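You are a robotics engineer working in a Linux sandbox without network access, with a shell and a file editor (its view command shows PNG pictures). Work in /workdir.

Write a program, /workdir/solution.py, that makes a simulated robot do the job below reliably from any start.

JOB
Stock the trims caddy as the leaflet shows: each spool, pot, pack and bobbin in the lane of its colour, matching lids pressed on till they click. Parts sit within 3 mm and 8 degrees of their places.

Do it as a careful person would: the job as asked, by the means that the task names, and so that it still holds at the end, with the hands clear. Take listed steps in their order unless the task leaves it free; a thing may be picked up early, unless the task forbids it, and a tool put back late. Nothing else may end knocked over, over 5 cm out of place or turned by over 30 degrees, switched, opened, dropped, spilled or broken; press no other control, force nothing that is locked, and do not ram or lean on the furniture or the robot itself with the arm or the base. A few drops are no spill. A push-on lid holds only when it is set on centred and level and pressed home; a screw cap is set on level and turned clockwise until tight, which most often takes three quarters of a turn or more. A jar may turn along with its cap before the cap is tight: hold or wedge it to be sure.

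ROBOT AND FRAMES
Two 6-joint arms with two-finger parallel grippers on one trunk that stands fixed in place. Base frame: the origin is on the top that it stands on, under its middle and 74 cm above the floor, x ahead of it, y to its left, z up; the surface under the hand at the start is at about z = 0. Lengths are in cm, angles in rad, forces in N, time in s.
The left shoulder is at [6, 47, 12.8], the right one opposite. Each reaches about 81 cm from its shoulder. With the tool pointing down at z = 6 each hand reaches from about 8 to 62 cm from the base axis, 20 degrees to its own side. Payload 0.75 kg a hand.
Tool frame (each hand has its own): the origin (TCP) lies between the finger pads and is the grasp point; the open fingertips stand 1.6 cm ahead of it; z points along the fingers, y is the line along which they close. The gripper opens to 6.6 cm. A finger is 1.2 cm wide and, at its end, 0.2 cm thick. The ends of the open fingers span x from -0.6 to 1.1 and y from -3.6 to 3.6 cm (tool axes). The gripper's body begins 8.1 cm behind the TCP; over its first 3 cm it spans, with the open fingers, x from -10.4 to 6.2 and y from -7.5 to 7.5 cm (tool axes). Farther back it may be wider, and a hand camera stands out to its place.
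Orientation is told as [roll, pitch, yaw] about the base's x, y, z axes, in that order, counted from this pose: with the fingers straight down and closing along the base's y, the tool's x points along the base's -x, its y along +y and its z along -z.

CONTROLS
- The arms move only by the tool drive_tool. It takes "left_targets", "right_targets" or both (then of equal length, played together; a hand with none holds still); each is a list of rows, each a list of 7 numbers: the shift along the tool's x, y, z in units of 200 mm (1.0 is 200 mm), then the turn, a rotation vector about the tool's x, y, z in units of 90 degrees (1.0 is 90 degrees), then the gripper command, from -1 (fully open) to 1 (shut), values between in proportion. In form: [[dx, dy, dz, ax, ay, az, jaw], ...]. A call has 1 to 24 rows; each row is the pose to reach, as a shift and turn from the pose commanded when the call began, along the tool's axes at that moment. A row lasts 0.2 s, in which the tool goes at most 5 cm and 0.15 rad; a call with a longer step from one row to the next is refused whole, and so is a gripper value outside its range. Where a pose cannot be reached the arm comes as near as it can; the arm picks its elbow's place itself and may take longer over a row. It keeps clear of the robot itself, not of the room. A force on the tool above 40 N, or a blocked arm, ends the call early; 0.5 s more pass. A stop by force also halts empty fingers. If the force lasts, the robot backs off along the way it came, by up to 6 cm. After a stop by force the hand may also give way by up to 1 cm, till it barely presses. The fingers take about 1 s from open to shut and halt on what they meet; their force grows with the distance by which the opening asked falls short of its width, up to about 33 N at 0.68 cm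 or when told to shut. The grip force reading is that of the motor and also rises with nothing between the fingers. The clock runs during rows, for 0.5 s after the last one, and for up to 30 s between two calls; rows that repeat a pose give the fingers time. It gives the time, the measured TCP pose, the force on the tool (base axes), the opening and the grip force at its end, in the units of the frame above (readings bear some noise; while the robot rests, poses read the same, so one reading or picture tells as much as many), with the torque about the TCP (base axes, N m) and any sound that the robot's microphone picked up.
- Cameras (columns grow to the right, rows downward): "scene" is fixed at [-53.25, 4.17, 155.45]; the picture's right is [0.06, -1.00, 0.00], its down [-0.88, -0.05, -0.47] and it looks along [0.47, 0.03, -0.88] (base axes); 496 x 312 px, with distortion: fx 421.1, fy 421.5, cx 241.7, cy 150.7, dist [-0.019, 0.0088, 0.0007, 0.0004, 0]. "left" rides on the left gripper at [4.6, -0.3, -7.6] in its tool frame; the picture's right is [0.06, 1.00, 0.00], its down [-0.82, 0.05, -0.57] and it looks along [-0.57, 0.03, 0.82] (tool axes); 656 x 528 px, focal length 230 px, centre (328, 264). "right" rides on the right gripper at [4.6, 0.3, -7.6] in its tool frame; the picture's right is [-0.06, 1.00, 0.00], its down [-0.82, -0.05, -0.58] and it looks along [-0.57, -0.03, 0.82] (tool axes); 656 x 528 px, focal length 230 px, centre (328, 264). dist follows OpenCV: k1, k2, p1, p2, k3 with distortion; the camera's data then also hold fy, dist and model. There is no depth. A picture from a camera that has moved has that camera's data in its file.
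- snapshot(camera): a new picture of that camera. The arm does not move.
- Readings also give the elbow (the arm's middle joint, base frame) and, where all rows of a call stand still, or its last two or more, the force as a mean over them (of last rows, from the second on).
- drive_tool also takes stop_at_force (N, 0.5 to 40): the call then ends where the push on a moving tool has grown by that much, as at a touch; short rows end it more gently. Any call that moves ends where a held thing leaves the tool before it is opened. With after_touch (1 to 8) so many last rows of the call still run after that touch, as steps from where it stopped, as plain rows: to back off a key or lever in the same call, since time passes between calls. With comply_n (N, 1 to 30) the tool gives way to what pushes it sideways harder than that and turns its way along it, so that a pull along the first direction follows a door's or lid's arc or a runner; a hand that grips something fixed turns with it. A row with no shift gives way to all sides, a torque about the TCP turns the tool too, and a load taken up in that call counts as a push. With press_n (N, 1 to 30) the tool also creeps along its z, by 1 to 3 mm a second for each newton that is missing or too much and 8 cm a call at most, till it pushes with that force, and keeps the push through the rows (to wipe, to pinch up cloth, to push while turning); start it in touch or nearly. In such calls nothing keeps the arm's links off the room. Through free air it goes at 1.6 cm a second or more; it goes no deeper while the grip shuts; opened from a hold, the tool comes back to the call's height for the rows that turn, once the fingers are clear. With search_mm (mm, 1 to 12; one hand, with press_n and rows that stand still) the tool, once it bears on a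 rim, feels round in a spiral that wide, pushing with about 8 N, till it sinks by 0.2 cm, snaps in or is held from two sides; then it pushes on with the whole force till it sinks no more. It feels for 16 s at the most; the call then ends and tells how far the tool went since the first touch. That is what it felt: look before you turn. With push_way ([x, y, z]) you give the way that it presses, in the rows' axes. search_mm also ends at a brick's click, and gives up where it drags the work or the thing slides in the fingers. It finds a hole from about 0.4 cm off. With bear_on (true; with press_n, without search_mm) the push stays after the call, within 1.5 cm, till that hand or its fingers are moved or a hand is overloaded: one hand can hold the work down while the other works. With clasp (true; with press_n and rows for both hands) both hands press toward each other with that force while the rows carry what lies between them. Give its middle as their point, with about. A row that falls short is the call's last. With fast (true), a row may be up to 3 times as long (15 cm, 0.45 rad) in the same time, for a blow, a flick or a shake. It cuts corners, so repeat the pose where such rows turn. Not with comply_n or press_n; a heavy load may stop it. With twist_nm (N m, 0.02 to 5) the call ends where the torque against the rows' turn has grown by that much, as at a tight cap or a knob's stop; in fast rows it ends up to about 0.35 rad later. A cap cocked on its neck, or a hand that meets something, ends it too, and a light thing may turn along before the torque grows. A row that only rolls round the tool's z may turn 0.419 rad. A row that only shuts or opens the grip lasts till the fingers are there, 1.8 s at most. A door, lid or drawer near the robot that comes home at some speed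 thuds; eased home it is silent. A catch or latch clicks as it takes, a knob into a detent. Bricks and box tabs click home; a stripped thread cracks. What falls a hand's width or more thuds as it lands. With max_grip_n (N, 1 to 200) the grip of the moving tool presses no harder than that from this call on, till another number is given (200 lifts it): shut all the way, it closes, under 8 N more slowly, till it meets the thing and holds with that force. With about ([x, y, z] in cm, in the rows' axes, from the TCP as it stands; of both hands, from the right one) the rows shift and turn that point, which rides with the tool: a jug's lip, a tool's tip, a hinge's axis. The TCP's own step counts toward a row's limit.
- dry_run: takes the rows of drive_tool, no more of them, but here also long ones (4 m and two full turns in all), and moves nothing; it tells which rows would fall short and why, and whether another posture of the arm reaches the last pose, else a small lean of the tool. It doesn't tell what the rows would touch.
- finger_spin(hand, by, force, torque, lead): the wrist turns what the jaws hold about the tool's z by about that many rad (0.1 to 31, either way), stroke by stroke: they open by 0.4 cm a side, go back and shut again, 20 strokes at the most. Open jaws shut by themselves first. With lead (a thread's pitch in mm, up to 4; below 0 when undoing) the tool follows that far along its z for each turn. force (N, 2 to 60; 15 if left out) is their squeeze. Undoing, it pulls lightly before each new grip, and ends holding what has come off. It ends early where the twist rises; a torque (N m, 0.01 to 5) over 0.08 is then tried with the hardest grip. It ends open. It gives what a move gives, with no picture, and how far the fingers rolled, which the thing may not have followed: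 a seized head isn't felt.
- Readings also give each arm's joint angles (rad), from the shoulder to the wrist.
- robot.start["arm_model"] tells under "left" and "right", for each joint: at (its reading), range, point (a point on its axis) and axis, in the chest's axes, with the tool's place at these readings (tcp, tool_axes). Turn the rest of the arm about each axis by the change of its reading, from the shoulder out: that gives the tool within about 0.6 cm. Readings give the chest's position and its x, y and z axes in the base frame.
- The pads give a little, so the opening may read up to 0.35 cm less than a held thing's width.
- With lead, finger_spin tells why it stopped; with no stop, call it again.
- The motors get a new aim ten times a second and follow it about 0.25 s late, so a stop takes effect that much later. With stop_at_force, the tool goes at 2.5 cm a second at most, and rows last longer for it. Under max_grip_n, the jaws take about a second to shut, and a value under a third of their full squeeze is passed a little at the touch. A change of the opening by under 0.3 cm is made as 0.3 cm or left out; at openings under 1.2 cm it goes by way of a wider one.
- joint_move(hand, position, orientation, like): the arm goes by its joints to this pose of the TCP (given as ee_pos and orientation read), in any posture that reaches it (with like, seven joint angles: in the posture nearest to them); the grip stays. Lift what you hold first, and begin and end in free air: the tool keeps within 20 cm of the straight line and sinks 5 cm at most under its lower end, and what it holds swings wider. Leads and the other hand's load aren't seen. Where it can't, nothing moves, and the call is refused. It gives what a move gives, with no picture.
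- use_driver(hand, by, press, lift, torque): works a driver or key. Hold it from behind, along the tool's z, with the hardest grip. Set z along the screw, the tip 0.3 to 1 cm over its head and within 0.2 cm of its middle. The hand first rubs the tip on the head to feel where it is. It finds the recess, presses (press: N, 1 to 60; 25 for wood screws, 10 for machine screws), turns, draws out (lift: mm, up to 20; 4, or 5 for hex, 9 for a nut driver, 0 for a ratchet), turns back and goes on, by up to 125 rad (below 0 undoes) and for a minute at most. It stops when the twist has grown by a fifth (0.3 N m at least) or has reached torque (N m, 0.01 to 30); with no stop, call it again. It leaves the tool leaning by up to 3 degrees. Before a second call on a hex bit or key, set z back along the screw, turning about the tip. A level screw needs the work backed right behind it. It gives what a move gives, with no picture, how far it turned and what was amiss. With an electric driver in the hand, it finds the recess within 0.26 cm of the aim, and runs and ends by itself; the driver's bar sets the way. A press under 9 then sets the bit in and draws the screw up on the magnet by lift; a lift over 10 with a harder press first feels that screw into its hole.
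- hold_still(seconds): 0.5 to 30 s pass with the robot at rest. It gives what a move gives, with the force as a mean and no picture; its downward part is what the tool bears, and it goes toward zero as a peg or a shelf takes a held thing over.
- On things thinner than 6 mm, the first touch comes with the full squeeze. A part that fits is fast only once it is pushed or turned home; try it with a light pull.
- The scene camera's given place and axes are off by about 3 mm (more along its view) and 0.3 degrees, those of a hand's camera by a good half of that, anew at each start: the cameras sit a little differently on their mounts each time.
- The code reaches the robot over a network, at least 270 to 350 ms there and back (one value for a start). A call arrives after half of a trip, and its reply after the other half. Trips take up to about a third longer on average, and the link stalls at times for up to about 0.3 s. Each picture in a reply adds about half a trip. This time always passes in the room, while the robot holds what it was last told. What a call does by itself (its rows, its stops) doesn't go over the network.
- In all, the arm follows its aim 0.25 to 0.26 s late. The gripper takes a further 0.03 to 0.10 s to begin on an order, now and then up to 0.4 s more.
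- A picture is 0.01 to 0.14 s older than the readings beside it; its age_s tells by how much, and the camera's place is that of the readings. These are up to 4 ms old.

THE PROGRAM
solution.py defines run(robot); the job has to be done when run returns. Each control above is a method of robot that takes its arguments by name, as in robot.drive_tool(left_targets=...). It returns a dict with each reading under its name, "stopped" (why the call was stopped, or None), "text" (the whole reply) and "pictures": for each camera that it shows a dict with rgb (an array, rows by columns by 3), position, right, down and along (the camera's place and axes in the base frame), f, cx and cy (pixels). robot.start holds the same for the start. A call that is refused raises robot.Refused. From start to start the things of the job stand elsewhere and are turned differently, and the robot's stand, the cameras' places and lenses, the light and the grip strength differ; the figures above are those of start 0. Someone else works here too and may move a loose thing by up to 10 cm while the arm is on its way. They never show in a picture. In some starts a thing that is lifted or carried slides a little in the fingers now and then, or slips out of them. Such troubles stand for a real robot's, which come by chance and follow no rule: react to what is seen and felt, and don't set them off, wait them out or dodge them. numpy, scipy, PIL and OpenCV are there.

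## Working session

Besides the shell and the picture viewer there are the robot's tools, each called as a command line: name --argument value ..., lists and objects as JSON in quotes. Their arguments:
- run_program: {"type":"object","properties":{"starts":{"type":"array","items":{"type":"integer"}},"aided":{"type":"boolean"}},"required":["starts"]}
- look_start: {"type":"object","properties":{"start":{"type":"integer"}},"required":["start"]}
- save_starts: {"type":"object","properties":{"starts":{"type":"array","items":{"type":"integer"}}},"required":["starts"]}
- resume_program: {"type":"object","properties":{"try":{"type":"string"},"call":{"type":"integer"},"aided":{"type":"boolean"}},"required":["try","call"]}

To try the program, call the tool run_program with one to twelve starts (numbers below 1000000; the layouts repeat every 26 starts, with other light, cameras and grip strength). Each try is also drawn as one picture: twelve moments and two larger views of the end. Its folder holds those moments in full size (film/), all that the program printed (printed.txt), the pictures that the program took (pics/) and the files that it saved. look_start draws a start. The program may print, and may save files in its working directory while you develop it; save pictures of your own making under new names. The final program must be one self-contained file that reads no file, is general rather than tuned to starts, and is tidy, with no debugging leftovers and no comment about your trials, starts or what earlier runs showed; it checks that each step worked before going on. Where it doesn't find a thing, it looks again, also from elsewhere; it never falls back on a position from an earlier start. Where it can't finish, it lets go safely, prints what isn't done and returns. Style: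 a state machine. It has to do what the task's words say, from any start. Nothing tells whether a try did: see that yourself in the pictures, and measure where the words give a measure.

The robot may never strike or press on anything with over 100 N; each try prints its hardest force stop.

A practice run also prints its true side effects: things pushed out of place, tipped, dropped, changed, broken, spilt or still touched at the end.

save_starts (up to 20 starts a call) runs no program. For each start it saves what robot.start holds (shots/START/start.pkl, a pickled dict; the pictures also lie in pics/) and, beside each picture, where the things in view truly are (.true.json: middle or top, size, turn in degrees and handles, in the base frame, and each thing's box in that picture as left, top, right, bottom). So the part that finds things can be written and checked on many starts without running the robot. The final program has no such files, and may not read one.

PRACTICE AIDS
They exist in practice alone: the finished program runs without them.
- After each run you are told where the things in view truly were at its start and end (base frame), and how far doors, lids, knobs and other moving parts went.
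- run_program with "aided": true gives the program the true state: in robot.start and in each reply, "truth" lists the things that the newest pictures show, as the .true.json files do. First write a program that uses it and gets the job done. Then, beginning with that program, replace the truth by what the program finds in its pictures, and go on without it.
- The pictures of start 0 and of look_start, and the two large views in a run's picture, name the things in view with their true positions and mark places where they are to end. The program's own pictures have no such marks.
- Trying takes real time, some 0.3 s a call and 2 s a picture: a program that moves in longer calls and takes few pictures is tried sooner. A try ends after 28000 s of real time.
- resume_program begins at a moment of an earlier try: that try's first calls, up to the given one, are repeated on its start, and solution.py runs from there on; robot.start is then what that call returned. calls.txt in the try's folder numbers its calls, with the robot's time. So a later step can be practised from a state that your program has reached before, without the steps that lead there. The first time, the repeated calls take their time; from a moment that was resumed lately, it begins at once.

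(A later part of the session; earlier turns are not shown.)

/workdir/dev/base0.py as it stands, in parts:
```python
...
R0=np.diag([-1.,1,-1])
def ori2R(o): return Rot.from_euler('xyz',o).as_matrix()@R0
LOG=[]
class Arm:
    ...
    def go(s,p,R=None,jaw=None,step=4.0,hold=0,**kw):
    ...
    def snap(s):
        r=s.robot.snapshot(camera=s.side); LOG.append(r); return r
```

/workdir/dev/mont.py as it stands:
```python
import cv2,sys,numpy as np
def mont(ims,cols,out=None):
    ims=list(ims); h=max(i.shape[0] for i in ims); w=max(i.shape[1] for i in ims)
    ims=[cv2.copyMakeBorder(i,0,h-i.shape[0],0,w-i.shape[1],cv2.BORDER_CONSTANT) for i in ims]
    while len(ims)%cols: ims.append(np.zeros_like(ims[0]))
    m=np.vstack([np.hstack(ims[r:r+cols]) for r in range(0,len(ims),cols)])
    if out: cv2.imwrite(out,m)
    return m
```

View /workdir/v/a.png

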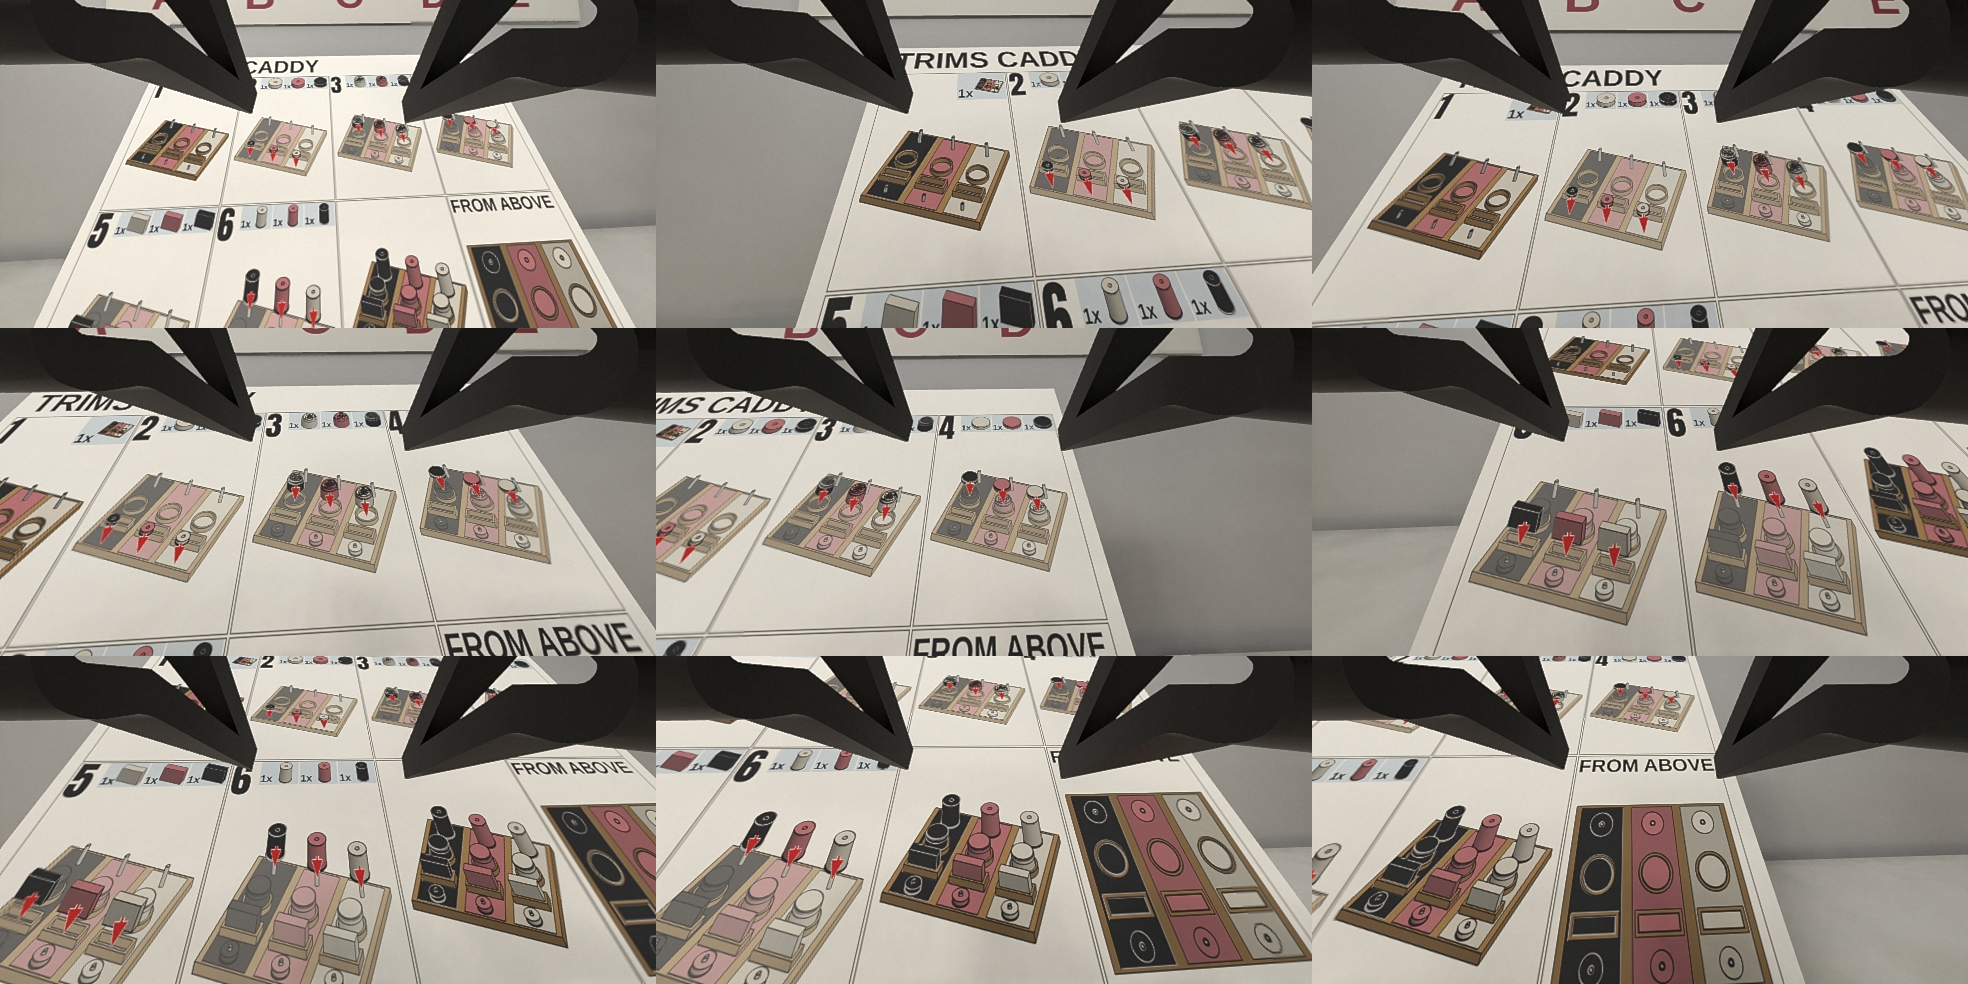

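View /workdir/v/b.png

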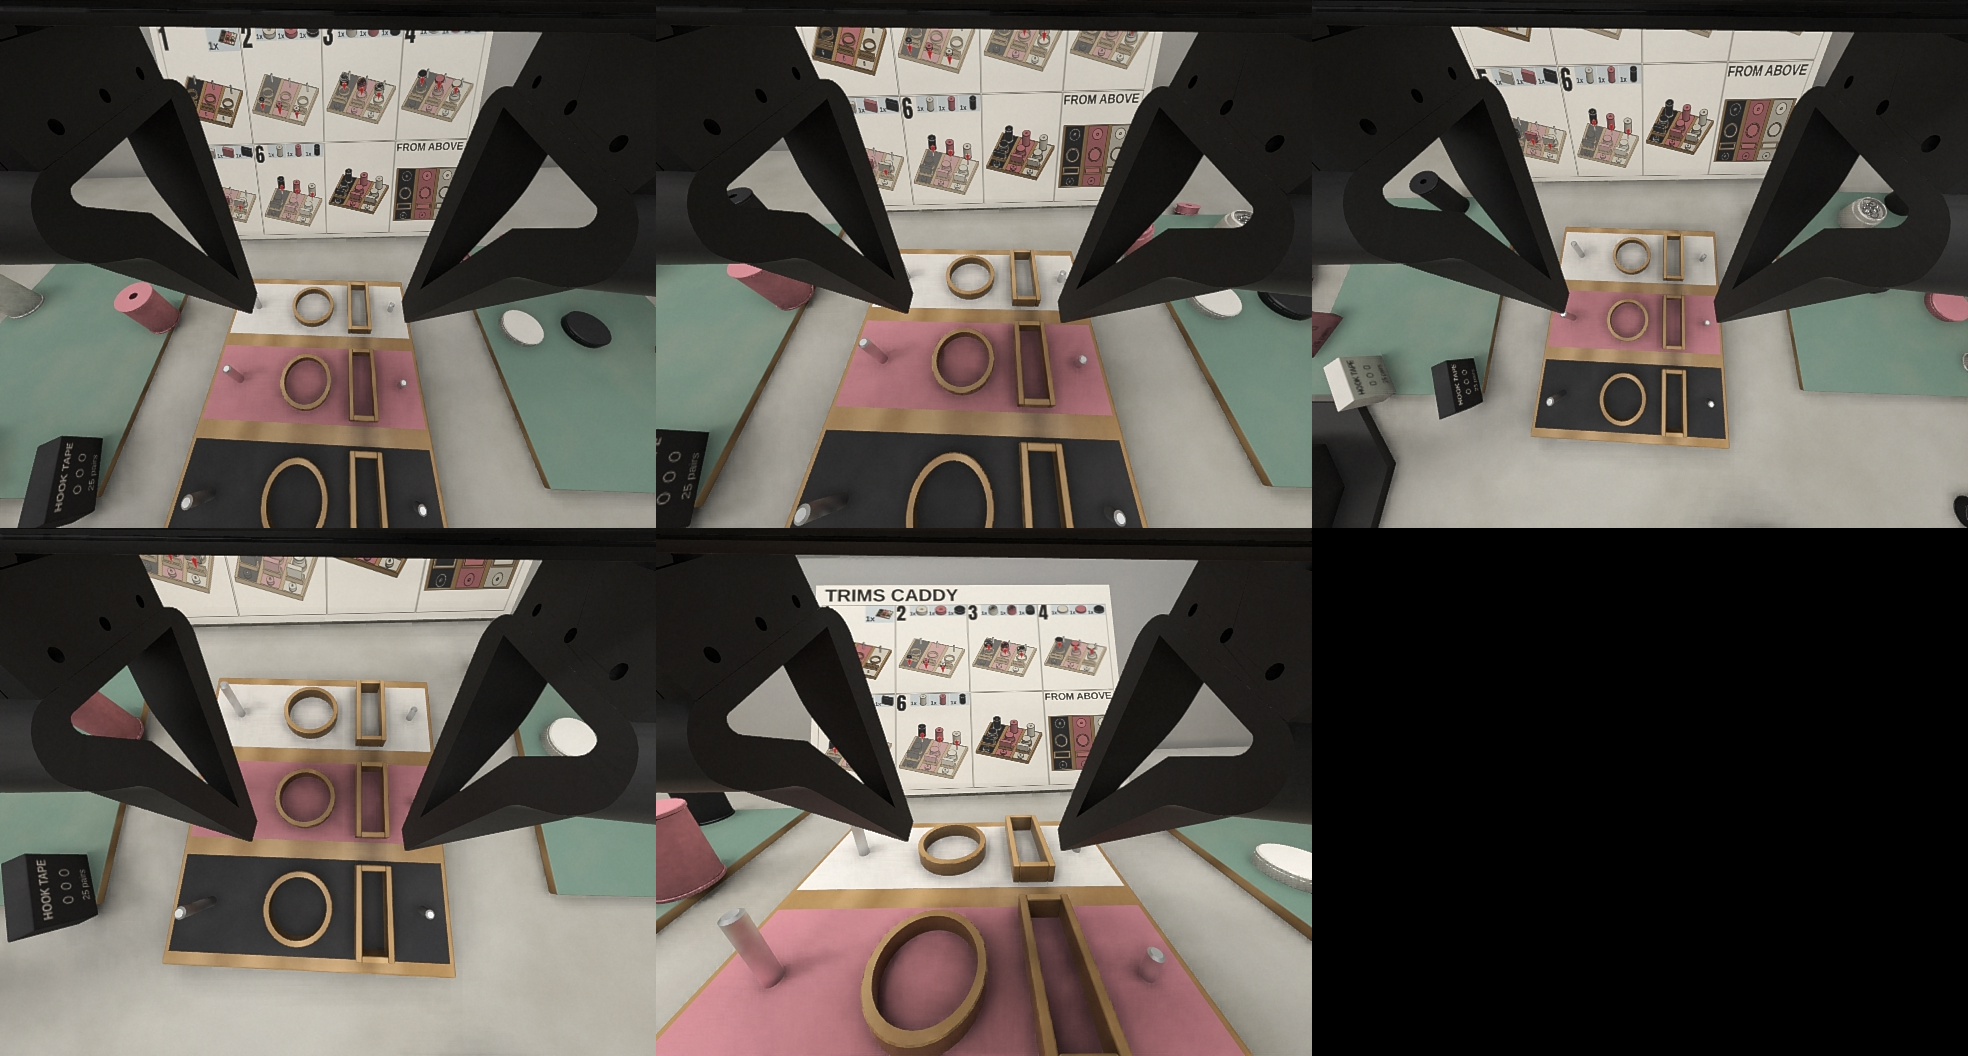

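```bash
cd /workdir; cat dev/base0.py > solution.py; cat >> solution.py <<'E'
def tool(yaw,tilt,roll=0):
    return Rot.from_euler('z',yaw,degrees=True).as_matrix()@Rot.from_euler('y',-tilt,degrees=True).as_matrix()@R0@Rot.from_euler('z',roll,degrees=True).as_matrix()
def run(robot):
    L=Arm(robot,'left'); Rr=Arm(robot,'right')
    Rr.go([22,-12,20],tool(0,0))
    L.go([25,25,22],tool(-45,40))
    L.go([22,8,24],tool(-90,60)); L.snap()
    Rr.go([22,-12,20],tool(45,0)); L.snap()
    Rr.go([22,-12,20],tool(90,0)); L.snap()
    Rr.go([22,-12,20],tool(90,0),jaw=1,hold=6); L.snap(); Rr.snap()
    Rr.go([22,-12,20],tool(180,0),jaw=1); L.snap()
    Rr.go([22,-12,20],tool(270-20,0),jaw=-1); L.snap()
    Rr.go([22,-12,20],tool(120,0),jaw=-1)
    Rr.go([22,-12,20],tool(0,0),jaw=-1)
    L.go([25,30,22],tool(-45,0))
    Rr.go([30.5,-16,7],tool(0,0)); Rr.snap()
    Rr.go([37,-20,9],tool(0,0)); Rr.snap()
    Rr.go([41,-22,8],tool(0,0)); Rr.snap()
    Rr.go([40,-8,8],tool(0,0)); Rr.snap()
    Rr.go([20,-28,8],tool(0,0)); 
    Rr.go([20,-28,5],tool(0,0)); Rr.snap()
    L.go([32.6,29.6,10],tool(0,0)); L.snap()
    L.go([35,48.8,10],tool(0,0)); L.snap()
    L.go([20,40.7,10],tool(0,0)); L.snap()
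    L.go([19,30,10],tool(-60,0)); L.snap()
    pickle.dump(LOG,open('log.pkl','wb'))
E
```

```text
(no output)
```

run_program --starts '[0]'

```text
start 0: the program ran to its end; ended at 54 s after 37 calls; force stops 0; side effects: none; picture: runs/006_start0/film.png
truly, at the start (base frame, cm): trims caddy middle [25.2, 10.7, 2.9], turned -3.0 degrees; black trims spool middle [42.2, 37.6, 3.7], turned 85.0 degrees; black ring pot middle [41.6, -27.8, 2.5], turned 97.0 degrees; black hook tape pack middle [18.3, 29.8, 2.9], turned 25.0 degrees; black plastic bobbin middle [6.4, -22.8, 0.5], turned -129.0 degrees; pink trims spool middle [32.6, 29.6, 3.7], turned 175.0 degrees; pink ring pot middle [39.2, -8.0, 2.1], turned -69.0 degrees; pink hook tape pack middle [23.7, 49.9, 2.9], turned 160.0 degrees; pink plastic bobbin middle [45.0, -18.7, 0.9], turned 78.0 degrees; white trims spool middle [34.9, 48.8, 3.7], turned 110.0 degrees; white ring pot middle [39.0, -20.2, 2.5], turned 88.0 degrees; white hook tape pack middle [18.8, 40.7, 2.9], turned -140.0 degrees; white plastic bobbin middle [20.1, -28.7, 1.3], turned 114.0 degrees; black pot lid middle [30.5, -20.0, 1.3], turned 88.0 degrees; pink pot lid middle [26.9, -27.8, 1.3], turned 102.0 degrees; white pot lid middle [30.7, -12.8, 1.3], turned 88.0 degrees
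truly, at the end (base frame, cm): trims caddy middle [25.2, 10.7, 2.9], turned -3.0 degrees; black trims spool middle [42.2, 37.6, 3.7], turned 85.0 degrees; black ring pot middle [41.6, -27.8, 2.5], turned 97.0 degrees; black hook tape pack middle [18.3, 29.8, 2.9], turned 25.0 degrees; black plastic bobbin middle [6.4, -22.8, 0.5], turned -129.0 degrees; pink trims spool middle [32.6, 29.6, 3.7], turned 175.0 degrees; pink ring pot middle [39.2, -8.0, 2.1], turned -69.0 degrees; pink hook tape pack middle [23.7, 49.9, 2.9], turned 160.0 degrees; pink plastic bobbin middle [45.0, -18.7, 0.9], turned 78.0 degrees; white trims spool middle [34.9, 48.8, 3.7], turned 110.0 degrees; white ring pot middle [39.0, -20.2, 2.5], turned 88.0 degrees; white hook tape pack middle [18.8, 40.7, 2.9], turned -140.0 degrees; white plastic bobbin middle [20.1, -28.7, 1.3], turned 114.0 degrees; black pot lid middle [30.5, -20.0, 1.3], turned 88.0 degrees; pink pot lid middle [26.9, -27.8, 1.3], turned 102.0 degrees; white pot lid middle [30.7, -12.8, 1.3], turned 88.0 degrees
right want [ 22 -12  20] got [ 22.14 -11.88  19.67] rot err [-0.7  0.2  0. ] F [2.4, 4.9, 1.1] t 1.5 None [] real 0.8
left want [25 25 22] got [25.14 24.84 22.31] rot err [ 0.5 -0.1  0.2] F [2.7, -2.0, 2.3] t 3.9 None [] real 1.2
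left want [22  8 24] got [21.7   8.37 23.4 ] rot err [ 0.3 -0.6 -0.3] F [-3.1, 2.5, -1.8] t 6.1 None [] real 1.1
right want [ 22 -12  20] got [ 21.95 -12.04  19.94] rot err [ 0.4 -0.4 -0.2] F [2.3, 5.0, 1.5] t 8.6 None [] real 1.0
right want [ 22 -12  20] got [ 21.84 -12.17  20.22] rot err [0.1 0.1 0.3] F [-0.2, -0.9, -0.5] t 11.1 None [] real 1.1
right want [ 22 -12  20] got [ 22.   -12.12  20.27] rot err [ 0.1 -0.3 -0.2] F [-1.8, -4.1, -1.1] t 13.8 None [] real 1.1
right want [ 22 -12  20] got [ 21.99 -11.94  20.23] rot err [ 0.4 -0.1 -0.1] F [-1.2, -1.4, 0.0] t 17.9 None [] real 1.6
right want [ 22 -12  20] got [ 21.98 -11.95  20.03] rot err [ 0.   0.  -9.3] F [-1.7, -2.4, 0.0] t 20.9 None [] real 1.4
right want [ 22 -12  20] got [ 21.89 -11.85  19.76] rot err [-0.2  0.   0.6] F [1.0, 1.5, 0.2] t 25.4 None [] real 2.1
right want [ 22 -12  20] got [ 21.91 -11.85  19.75] rot err [-0.2  0.  -0.1] F [0.9, 1.7, 0.3] t 29.5 None [] real 2.1
left want [25 30 22] got [25.01 29.84 21.88] rot err [-0.9  0.5  0. ] F [-2.9, 1.5, -2.4] t 32.4 None [] real 1.4
right want [ 30.5 -16.    7. ] got [ 30.52 -15.73   7.65] rot err [ 0.4 -0.3 -0.3] F [-0.3, 0.7, 1.8] t 34.0 None [] real 0.9
right want [ 37 -20   9] got [ 36.84 -20.63   8.51] rot err [ 0.1  0.5 -0. ] F [-3.4, -2.7, -0.6] t 35.6 None [] real 0.7
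right want [ 41 -22   8] got [ 40.89 -21.96   7.95] rot err [ 0.2  0.4 -0.1] F [-3.6, -2.3, -0.8] t 37.3 None [] real 0.7
right want [40 -8  8] got [40.18 -8.16  8.17] rot err [-0.5 -0.3  0.4] F [-3.9, -4.6, -0.3] t 39.4 None [] real 0.9
right want [ 20 -28   8] got [ 20.29 -27.4    7.76] rot err [-0.1 -0.4 -0. ] F [1.9, 2.9, 0.2] t 42.2 None [] real 1.3
right want [ 20 -28   5] got [ 19.74 -27.86   5.19] rot err [ 0.6 -0.3  0.1] F [-0.1, 0.9, 1.1] t 43.3 None [] real 0.5
left want [32.6 29.6 10. ] got [32.72 29.57 10.74] rot err [-0.1 -0.6 -0.1] F [0.5, -0.7, 2.4] t 45.8 None [] real 1.1
left want [35.  48.8 10. ] got [34.85 48.5   9.5 ] rot err [-0.1  0.6  0.4] F [-1.2, -0.4, 0.9] t 48.0 None [] real 1.0
left want [20.  40.7 10. ] got [19.97 40.8  10.03] rot err [-0.2 -0.5 -0.3] F [1.9, -0.8, 0.1] t 50.3 None [] real 1.0
left want [19 30 10] got [18.96 30.72  9.7 ] rot err [1.  0.5 0.5] F [-2.3, 2.6, -0.8] t 53.2 None [] real 1.3
```

```bash
cd /workdir; python3 - <<'E'
import sys; sys.path.insert(0,'dev')
from mont import *
import glob
fs=sorted(f for f in glob.glob('runs/006_start0/pics/0*.png') if '000_' not in f)
print(fs)
ims=[cv2.imread(f)[::-1,::-1] for f in fs]
g=lambda i:(255*(i/255.)**0.6).astype(np.uint8)
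mont([g(i) for i in [ims[0],ims[1],ims[2],ims[3],ims[4],ims[5]]],3,'v/a.png')
mont([i[150:] for i in ims[7:]],3,'v/b.png')
E
```

```text
['runs/006_start0/pics/005_left.png', 'runs/006_start0/pics/007_left.png', 'runs/006_start0/pics/009_left.png', 'runs/006_start0/pics/012_left.png', 'runs/006_start0/pics/013_right.png', 'runs/006_start0/pics/016_left.png', 'runs/006_start0/pics/018_left.png', 'runs/006_start0/pics/025_right.png', 'runs/006_start0/pics/027_right.png', 'runs/006_start0/pics/029_right.png', 'runs/006_start0/pics/032_right.png', 'runs/006_start0/pics/036_right.png', 'runs/006_start0/pics/038_left.png', 'runs/006_start0/pics/040_left.png', 'runs/006_start0/pics/043_left.png', 'runs/006_start0/pics/045_left.png']
```

View /workdir/v/a.png

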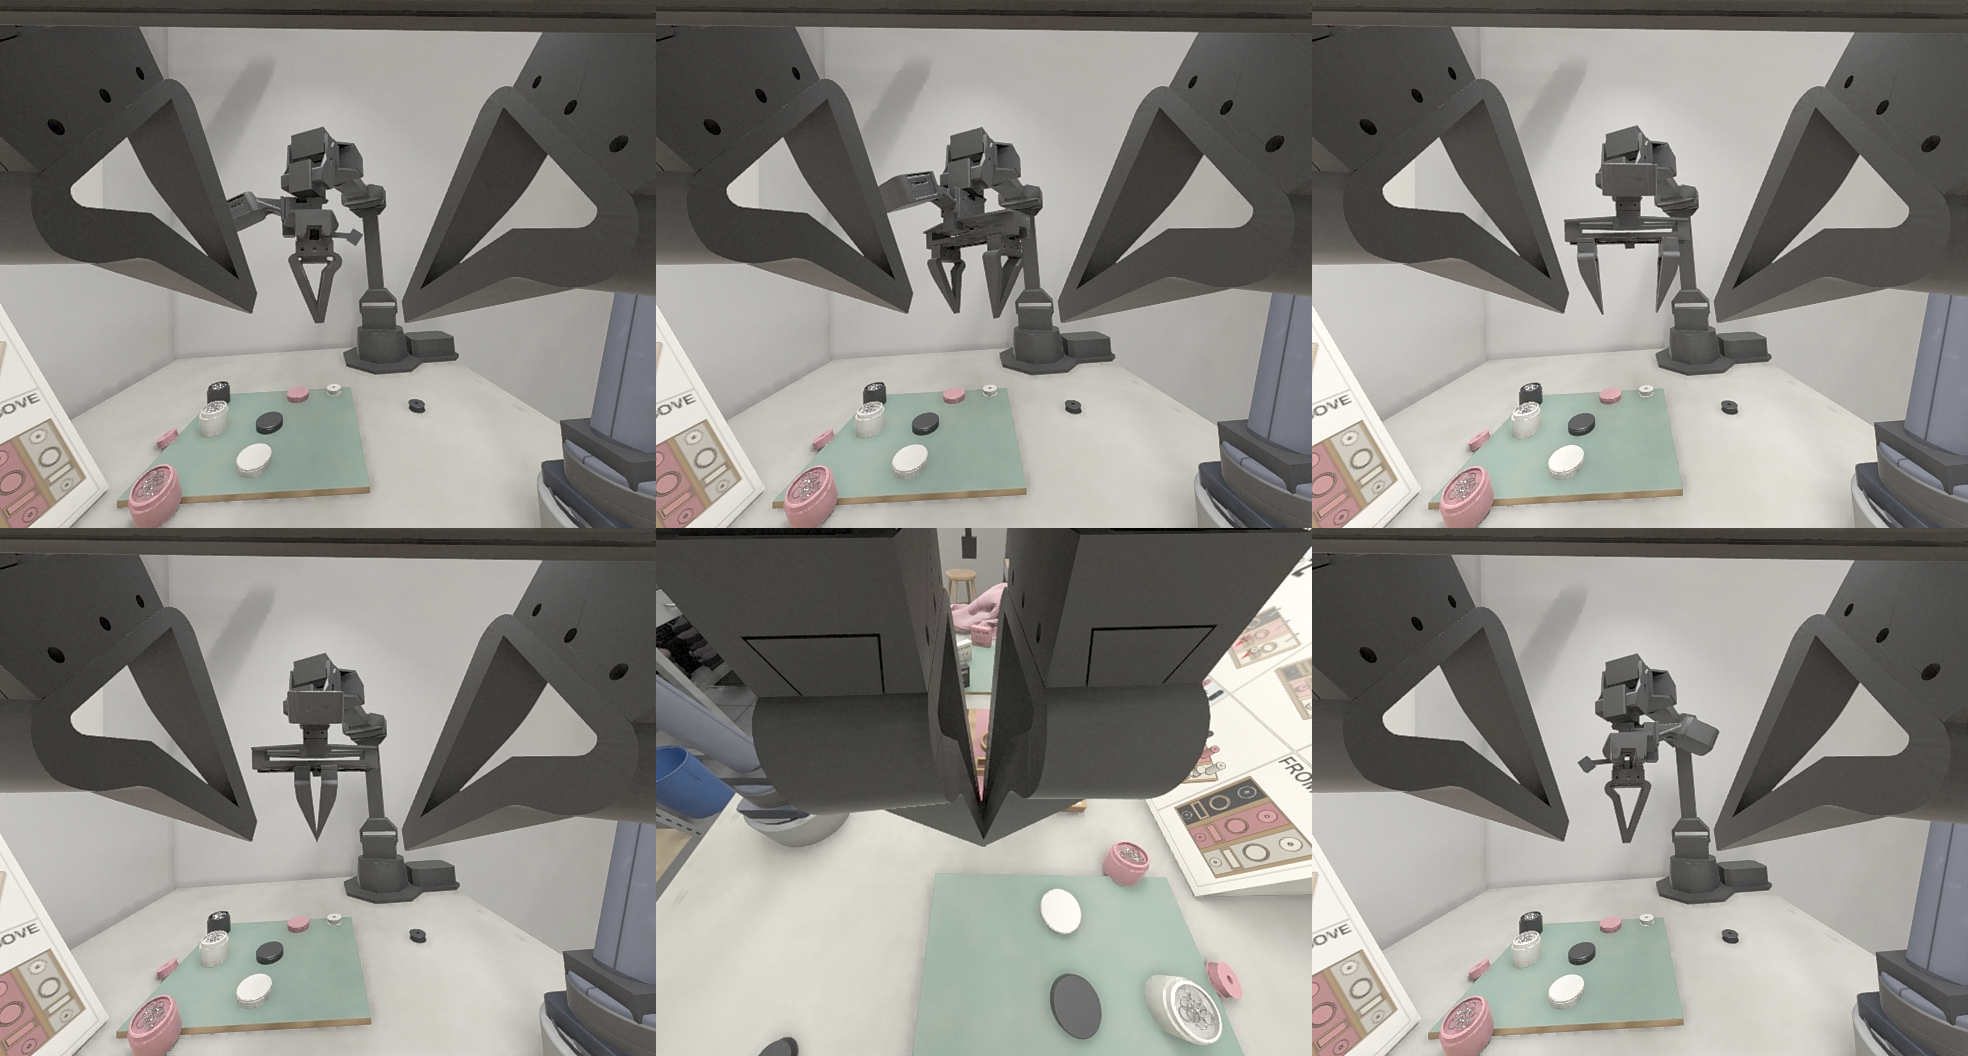

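View /workdir/v/b.png

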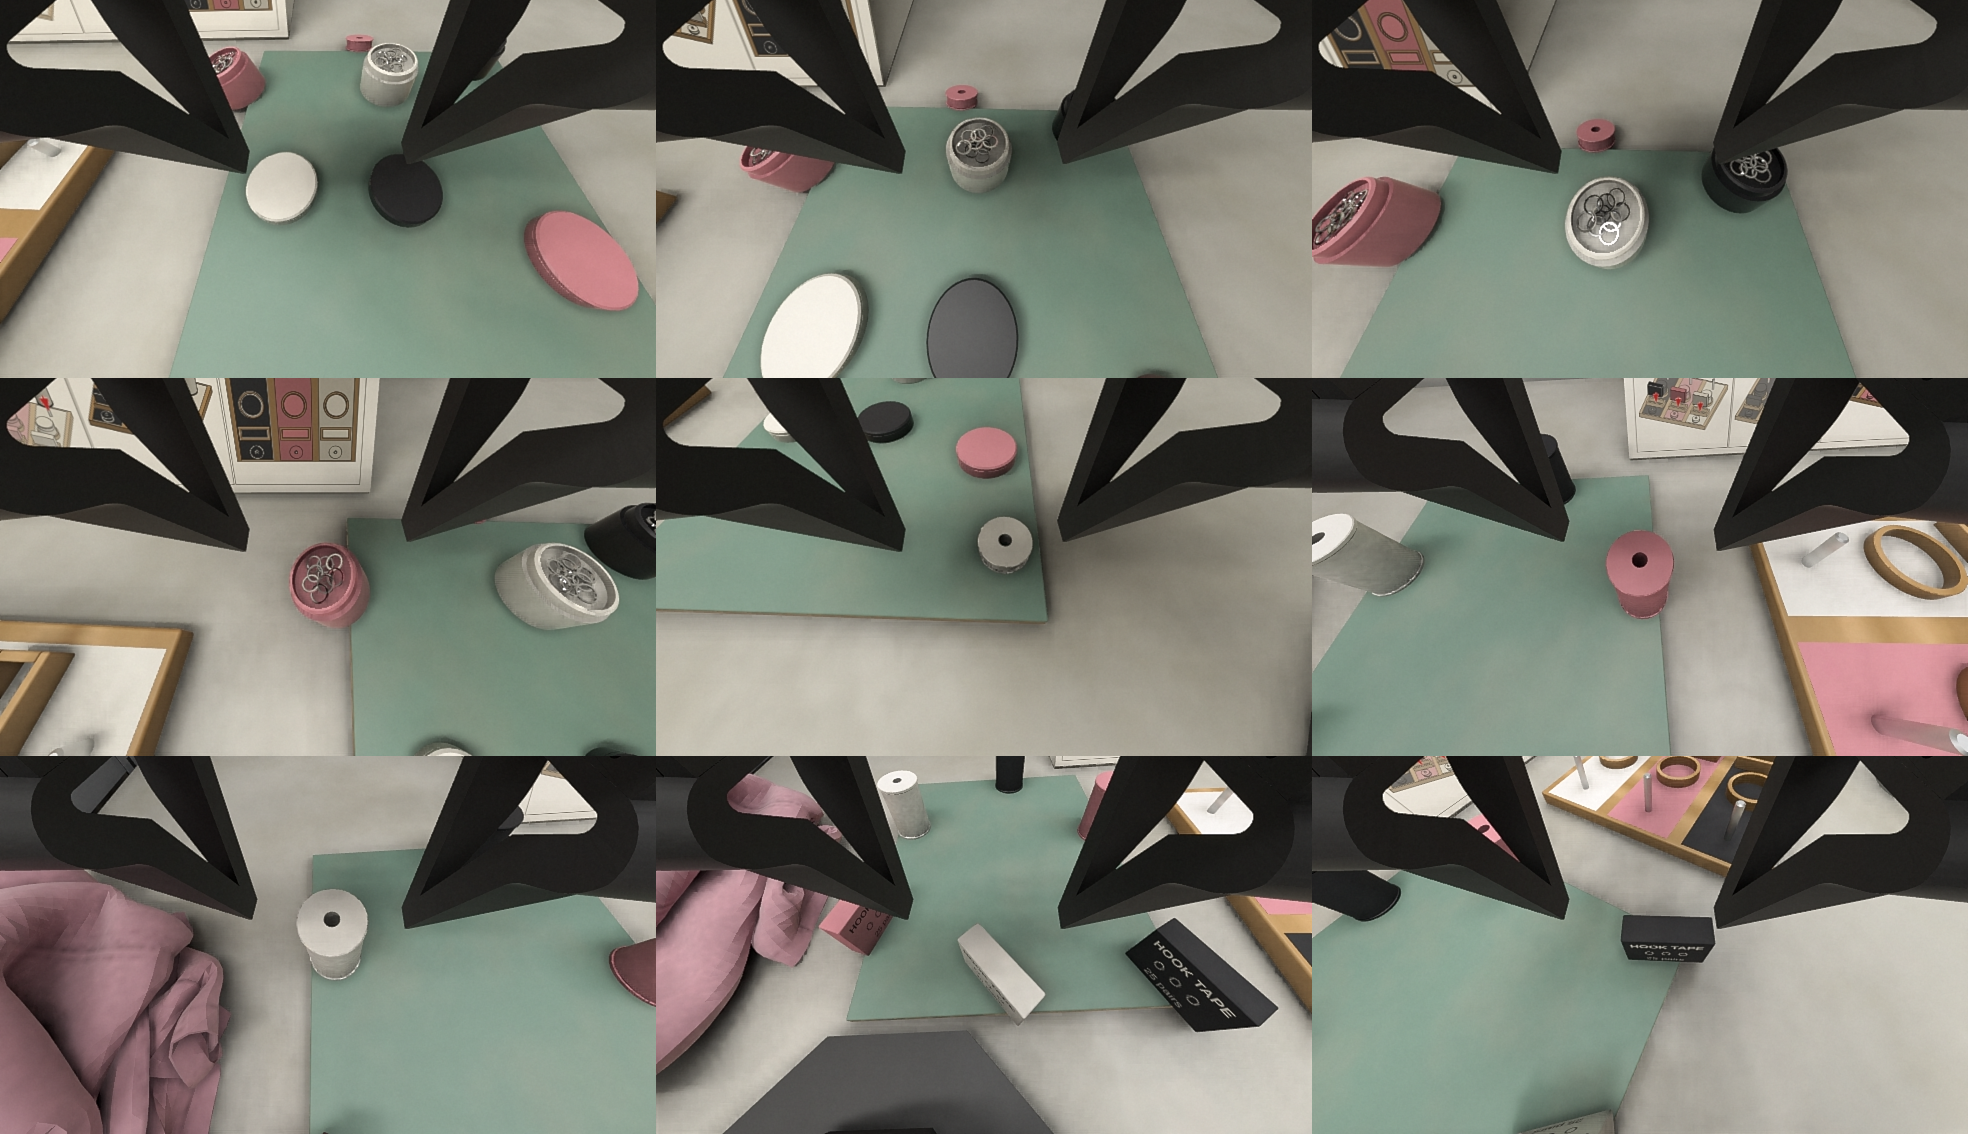

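```bash
cd /workdir; python3 - <<'E'
import pickle,numpy as np,cv2,sys
sys.path.insert(0,'dev')
from base0 import ori2R
from mont import mont
for i in range(0,26,3):
    s=pickle.load(open(f'shots/{i}/start.pkl','rb'))
    for side in('left','right'):
        p=s['pictures'][side]; R=ori2R(s[side+'_orientation']); t=np.array(s[side+'_ee_pos'])
        print(i,side,p['rgb'].shape,p['f'],p['cx'],p['cy'],'dist' in p,np.round(R.T@(p['position']-t),2),np.round(R.T@p['along'],3),np.round(R.T@p['right'],3))
ims=[]
for i in range(1,26,2):
    ims.append(cv2.resize(cv2.imread(f'shots/{i}/pics/000_left.png')[::-1,::-1][200:],None,fx=.6,fy=.6,interpolation=cv2.INTER_AREA))
    ims.append(cv2.resize(cv2.imread(f'shots/{i+0}/pics/000_right.png')[::-1,::-1][200:],None,fx=.6,fy=.6,interpolation=cv2.INTER_AREA))
mont(ims[:24],4,'v/a.png')
im=cv2.imread('runs/005_start0/pics/032_left.png')
cv2.imwrite('v/b.png',cv2.resize(im[60:400,160:520],None,fx=3,fy=3,interpolation=cv2.INTER_CUBIC))
E
```

```text
0 left (528, 656, 3) 230.1 328.0 264.0 False [ 4.54 -0.24 -7.57] [-0.574  0.034  0.818] [ 0.059  0.998 -0.   ]
0 right (528, 656, 3) 230.1 328.0 264.0 False [ 4.62  0.38 -7.53] [-0.575 -0.035  0.817] [-0.061  0.998  0.   ]
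3 left (528, 656, 3) 230.1 328.0 264.0 False [ 4.71 -0.29 -7.55] [-0.574  0.035  0.818] [0.06  0.998 0.   ]
3 right (528, 656, 3) 230.1 328.0 264.0 False [ 4.69  0.19 -7.56] [-0.575 -0.035  0.817] [-0.059  0.998  0.001]
6 left (528, 656, 3) 230.1 328.0 264.0 False [ 4.53 -0.23 -7.52] [-0.576  0.034  0.817] [0.059 0.998 0.   ]
6 right (528, 656, 3) 230.1 328.0 264.0 False [ 4.6   0.4  -7.57] [-0.575 -0.035  0.817] [-0.061  0.998 -0.   ]
9 left (528, 656, 3) 230.1 328.0 264.0 False [ 4.5  -0.28 -7.55] [-0.573  0.036  0.819] [ 0.062  0.998 -0.001]
9 right (528, 656, 3) 230.1 328.0 264.0 False [ 4.53  0.35 -7.54] [-0.574 -0.031  0.818] [-0.059  0.998 -0.003]
12 left (528, 656, 3) 230.1 328.0 264.0 False [ 4.54 -0.19 -7.57] [-0.574  0.034  0.818] [ 0.06   0.998 -0.   ]
12 right (528, 656, 3) 230.1 328.0 264.0 False [ 4.65  0.4  -7.57] [-0.573 -0.036  0.819] [-0.061  0.998  0.001]
15 left (528, 656, 3) 230.1 328.0 264.0 False [ 4.67 -0.14 -7.53] [-0.574  0.037  0.818] [ 0.061  0.998 -0.002]
15 right (528, 656, 3) 230.1 328.0 264.0 False [ 4.76  0.32 -7.57] [-0.574 -0.033  0.818] [-0.059  0.998 -0.002]
18 left (528, 656, 3) 230.1 328.0 264.0 False [ 4.77 -0.25 -7.53] [-0.575  0.033  0.818] [0.059 0.998 0.002]
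18 right (528, 656, 3) 230.1 328.0 264.0 False [ 4.75  0.21 -7.53] [-0.574 -0.035  0.818] [-0.061  0.998  0.   ]
21 left (528, 656, 3) 230.1 328.0 264.0 False [ 4.6  -0.39 -7.56] [-0.574  0.035  0.818] [ 0.06   0.998 -0.   ]
21 right (528, 656, 3) 230.1 328.0 264.0 False [ 4.55  0.27 -7.54] [-0.574 -0.034  0.818] [-0.06   0.998 -0.   ]
24 left (528, 656, 3) 230.1 328.0 264.0 False [ 4.63 -0.39 -7.56] [-0.574  0.035  0.818] [ 0.057  0.998 -0.002]
24 right (528, 656, 3) 230.1 328.0 264.0 False [ 4.53  0.2  -7.58] [-0.573 -0.035  0.819] [-0.062  0.998 -0.001]
```

View /workdir/v/a.png

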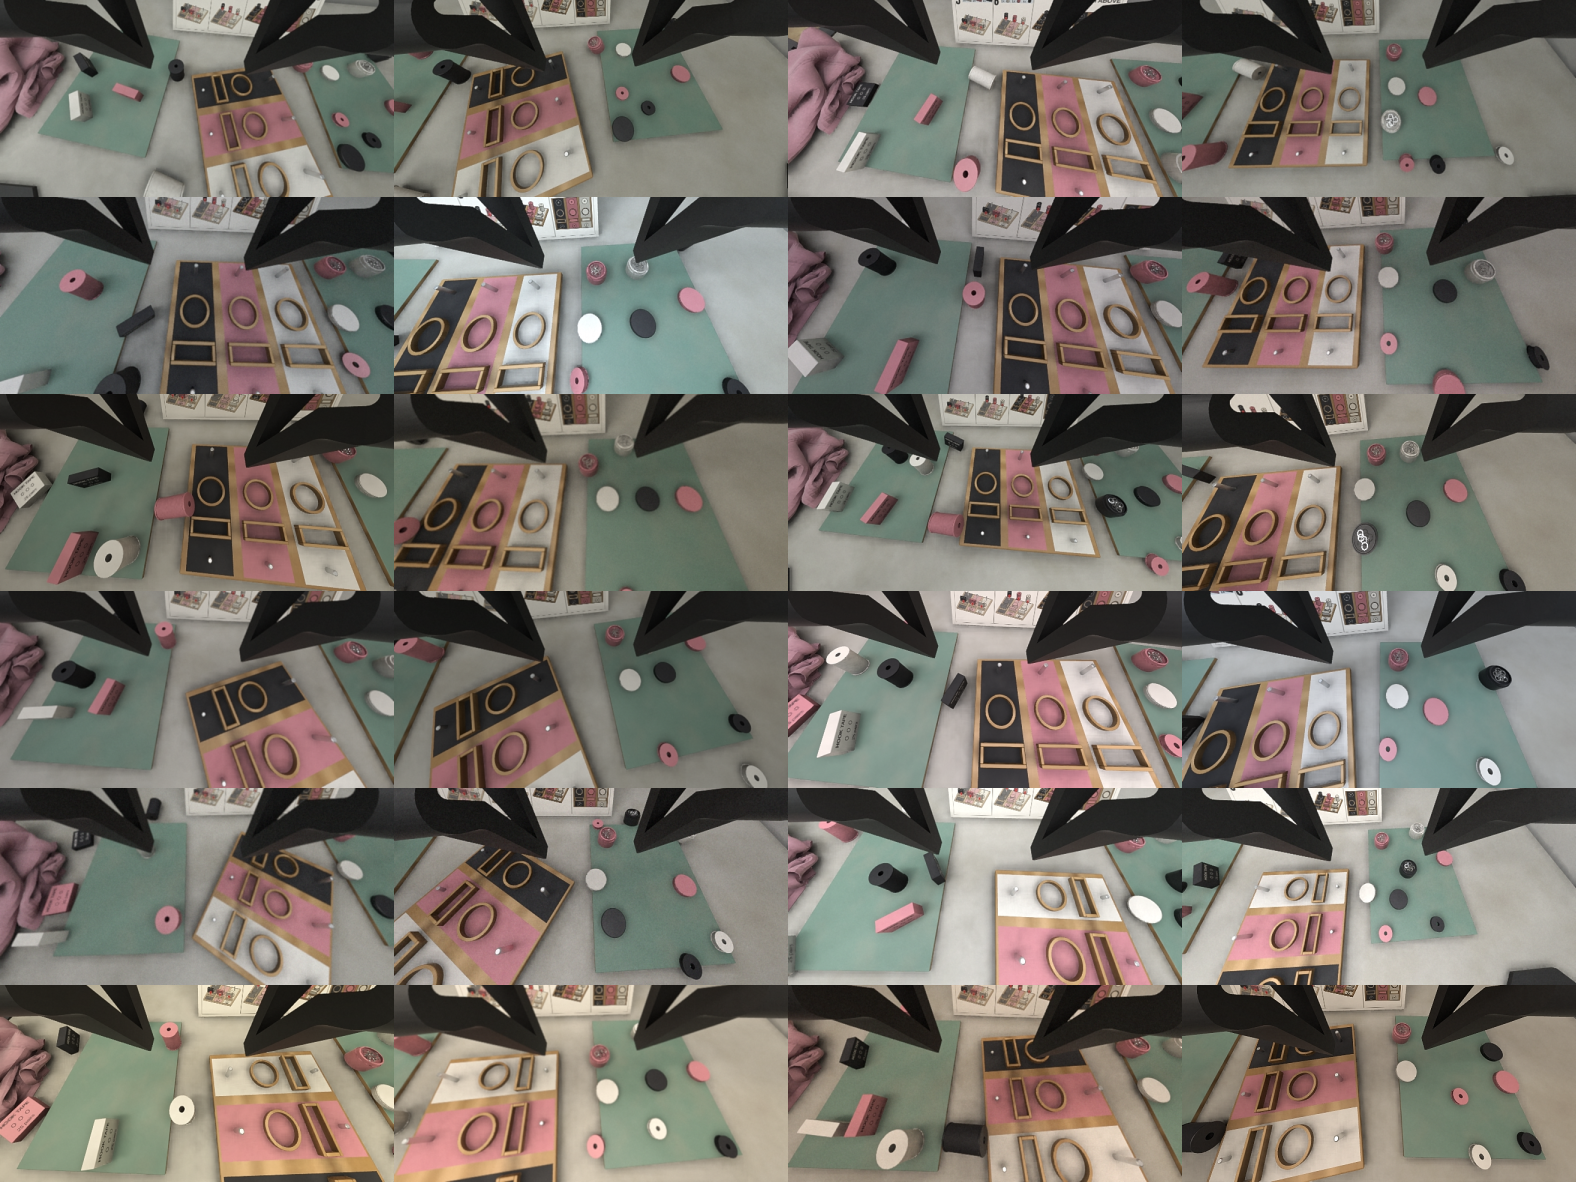

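View /workdir/v/b.png

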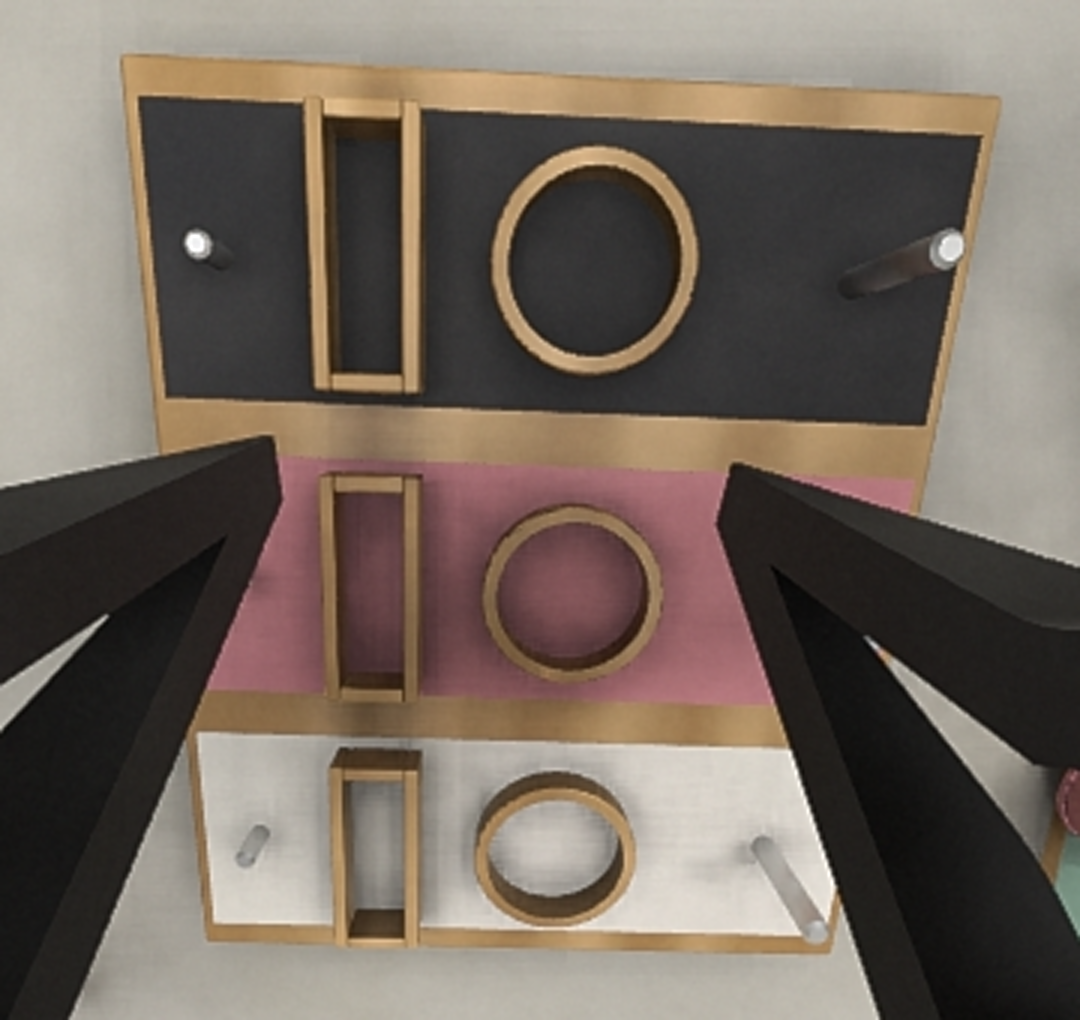

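```bash
cd /workdir; cat > dev/c1.py <<'E'
import cv2,numpy as np,json
im=cv2.imread('runs/005_start0/pics/032_left.png')
P=lambda x,y:[160+(x+.5)/3-.5,60+(y+.5)/3-.5]
uv=np.array([P(121,54),P(1001,97),P(829,953),P(208,940)])
X=np.array([[-12.5,-10.5,0],[-12.5,10.5,0],[12.5,10.5,0],[12.5,-10.5,0]])
K=np.array([[230.1,0,327.5],[0,230.1,263.5],[0,0,1]])
ok,rv,tv=cv2.solvePnP(X,uv,K,None)
R=cv2.Rodrigues(rv)[0]; print(-R.T@tv,R, cv2.projectPoints(X,rv,tv,K,None)[0][:,0]-uv)
print(json.load(open('runs/005_start0/pics/032_left.json')))
def back(p,z):
    d=R.T@np.linalg.inv(K)@np.array(p+[1]); c=(-R.T@tv)[:,0]
    return np.round(c+d*(z-c[2])/d[2],2)
for n,p in dict(l1=(139,97),l2=(981,136),l3=(925,424),l4=(165,398),w1=(197,732),w2=(213,923),p1=(280,456),p2=(220,691),pin=(226,260),peg=(852,285),pinw=(261,832),pegw=(762,848)).items(): print(n,back(P(*p),0))
for z in (1,1.2,1.5):
  print(z,[ (n,back(P(*p),z)[:2].tolist()) for n,p in dict(rl=(491,262),rr=(698,262),rt=(596,146),rb=(590,375),ril=(510,262),s1=(303,97),s2=(419,101),s3=(419,393),s4=(314,389),si=(323,117),si2=(404,375),wl=(476,856),wr=(630,856),ws=(331,767),ws2=(417,946)).items()])
for z in (1.5,2,2.5,4,4.6,5): print(z,back(P(197,244),z),back(P(946,248),z))
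E
python3 dev/c1.py
```

```text
[[-4.70105558]
 [-1.48280547]
 [19.27011738]] [[-0.03631811  0.99925811  0.01281477]
 [ 0.96104607  0.03140777  0.2745979 ]
 [ 0.2739917   0.02228846 -0.96147375]] [[-0.04655795  0.07654257]
 [ 0.06653787  0.07333236]
 [ 0.17191872 -0.13452627]
 [-0.19426833 -0.0785056 ]]
{'position': [21.1, 9.63, 21.26], 'right': [-0.063, 0.998, 0.0098], 'down': [0.9752, 0.0595, 0.2134], 'along': [0.2125, 0.023, -0.9769], 'f': 230.1, 'cx': 328.0, 'cy': 264.0, 'age_s': 0.018}
l1 [-11.65 -10.17   0.  ]
l2 [-11.67  10.19   0.  ]
l3 [-4.87 10.21  0.  ]
l4 [ -4.8  -10.22   0.  ]
w1 [  4.9 -10.2   0. ]
w2 [ 11.83 -10.26   0.  ]
p1 [-3.4  -7.27  0.  ]
p2 [ 3.53 -9.41  0.  ]
pin [-8.2  -8.37  0.  ]
peg [-8.23  7.61  0.  ]
pinw [ 8.33 -8.48  0.  ]
pegw [8.47 7.61 0.  ]
1 [('rl', [-8.22, -1.68]), ('rr', [-8.41, 3.31]), ('rt', [-10.75, 0.67]), ('rb', [-5.74, 0.89]), ('ril', [-8.24, -1.22]), ('s1', [-11.44, -6.03]), ('s2', [-11.47, -3.41]), ('s3', [-5.15, -3.4]), ('s4', [-5.15, -6.03]), ('si', [-11.07, -5.6]), ('si2', [-5.57, -3.77]), ('wl', [8.31, -1.62]), ('wr', [8.18, 3.11]), ('ws', [5.41, -5.94]), ('ws2', [11.68, -3.41])]
1.2 [('rl', [-8.18, -1.68]), ('rr', [-8.37, 3.26]), ('rt', [-10.68, 0.65]), ('rb', [-5.73, 0.86]), ('ril', [-8.2, -1.22]), ('s1', [-11.37, -5.98]), ('s2', [-11.4, -3.39]), ('s3', [-5.14, -3.38]), ('s4', [-5.14, -5.98]), ('si', [-11.0, -5.55]), ('si2', [-5.56, -3.75]), ('wl', [8.17, -1.62]), ('wr', [8.04, 3.06]), ('ws', [5.3, -5.89]), ('ws2', [11.5, -3.39])]
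1.5 [('rl', [-8.12, -1.67]), ('rr', [-8.31, 3.18]), ('rt', [-10.58, 0.61]), ('rb', [-5.71, 0.82]), ('ril', [-8.14, -1.23]), ('s1', [-11.26, -5.91]), ('s2', [-11.29, -3.36]), ('s3', [-5.14, -3.34]), ('s4', [-5.14, -5.9]), ('si', [-10.9, -5.48]), ('si2', [-5.54, -3.71]), ('wl', [7.95, -1.61]), ('wr', [7.83, 2.98]), ('ws', [5.13, -5.82]), ('ws2', [11.23, -3.36])]
1.5 [-8.24 -8.48  1.5 ] [-8.83  8.98  1.5 ]
2 [-8.14 -8.28  2.  ] [-8.72  8.68  2.  ]
2.5 [-8.04 -8.08  2.5 ] [-8.6   8.39  2.5 ]
4 [-7.74 -7.49  4.  ] [-8.25  7.51  4.  ]
4.6 [-7.62 -7.26  4.6 ] [-8.11  7.15  4.6 ]
5 [-7.54 -7.1   5.  ] [-8.02  6.92  5.  ]
```

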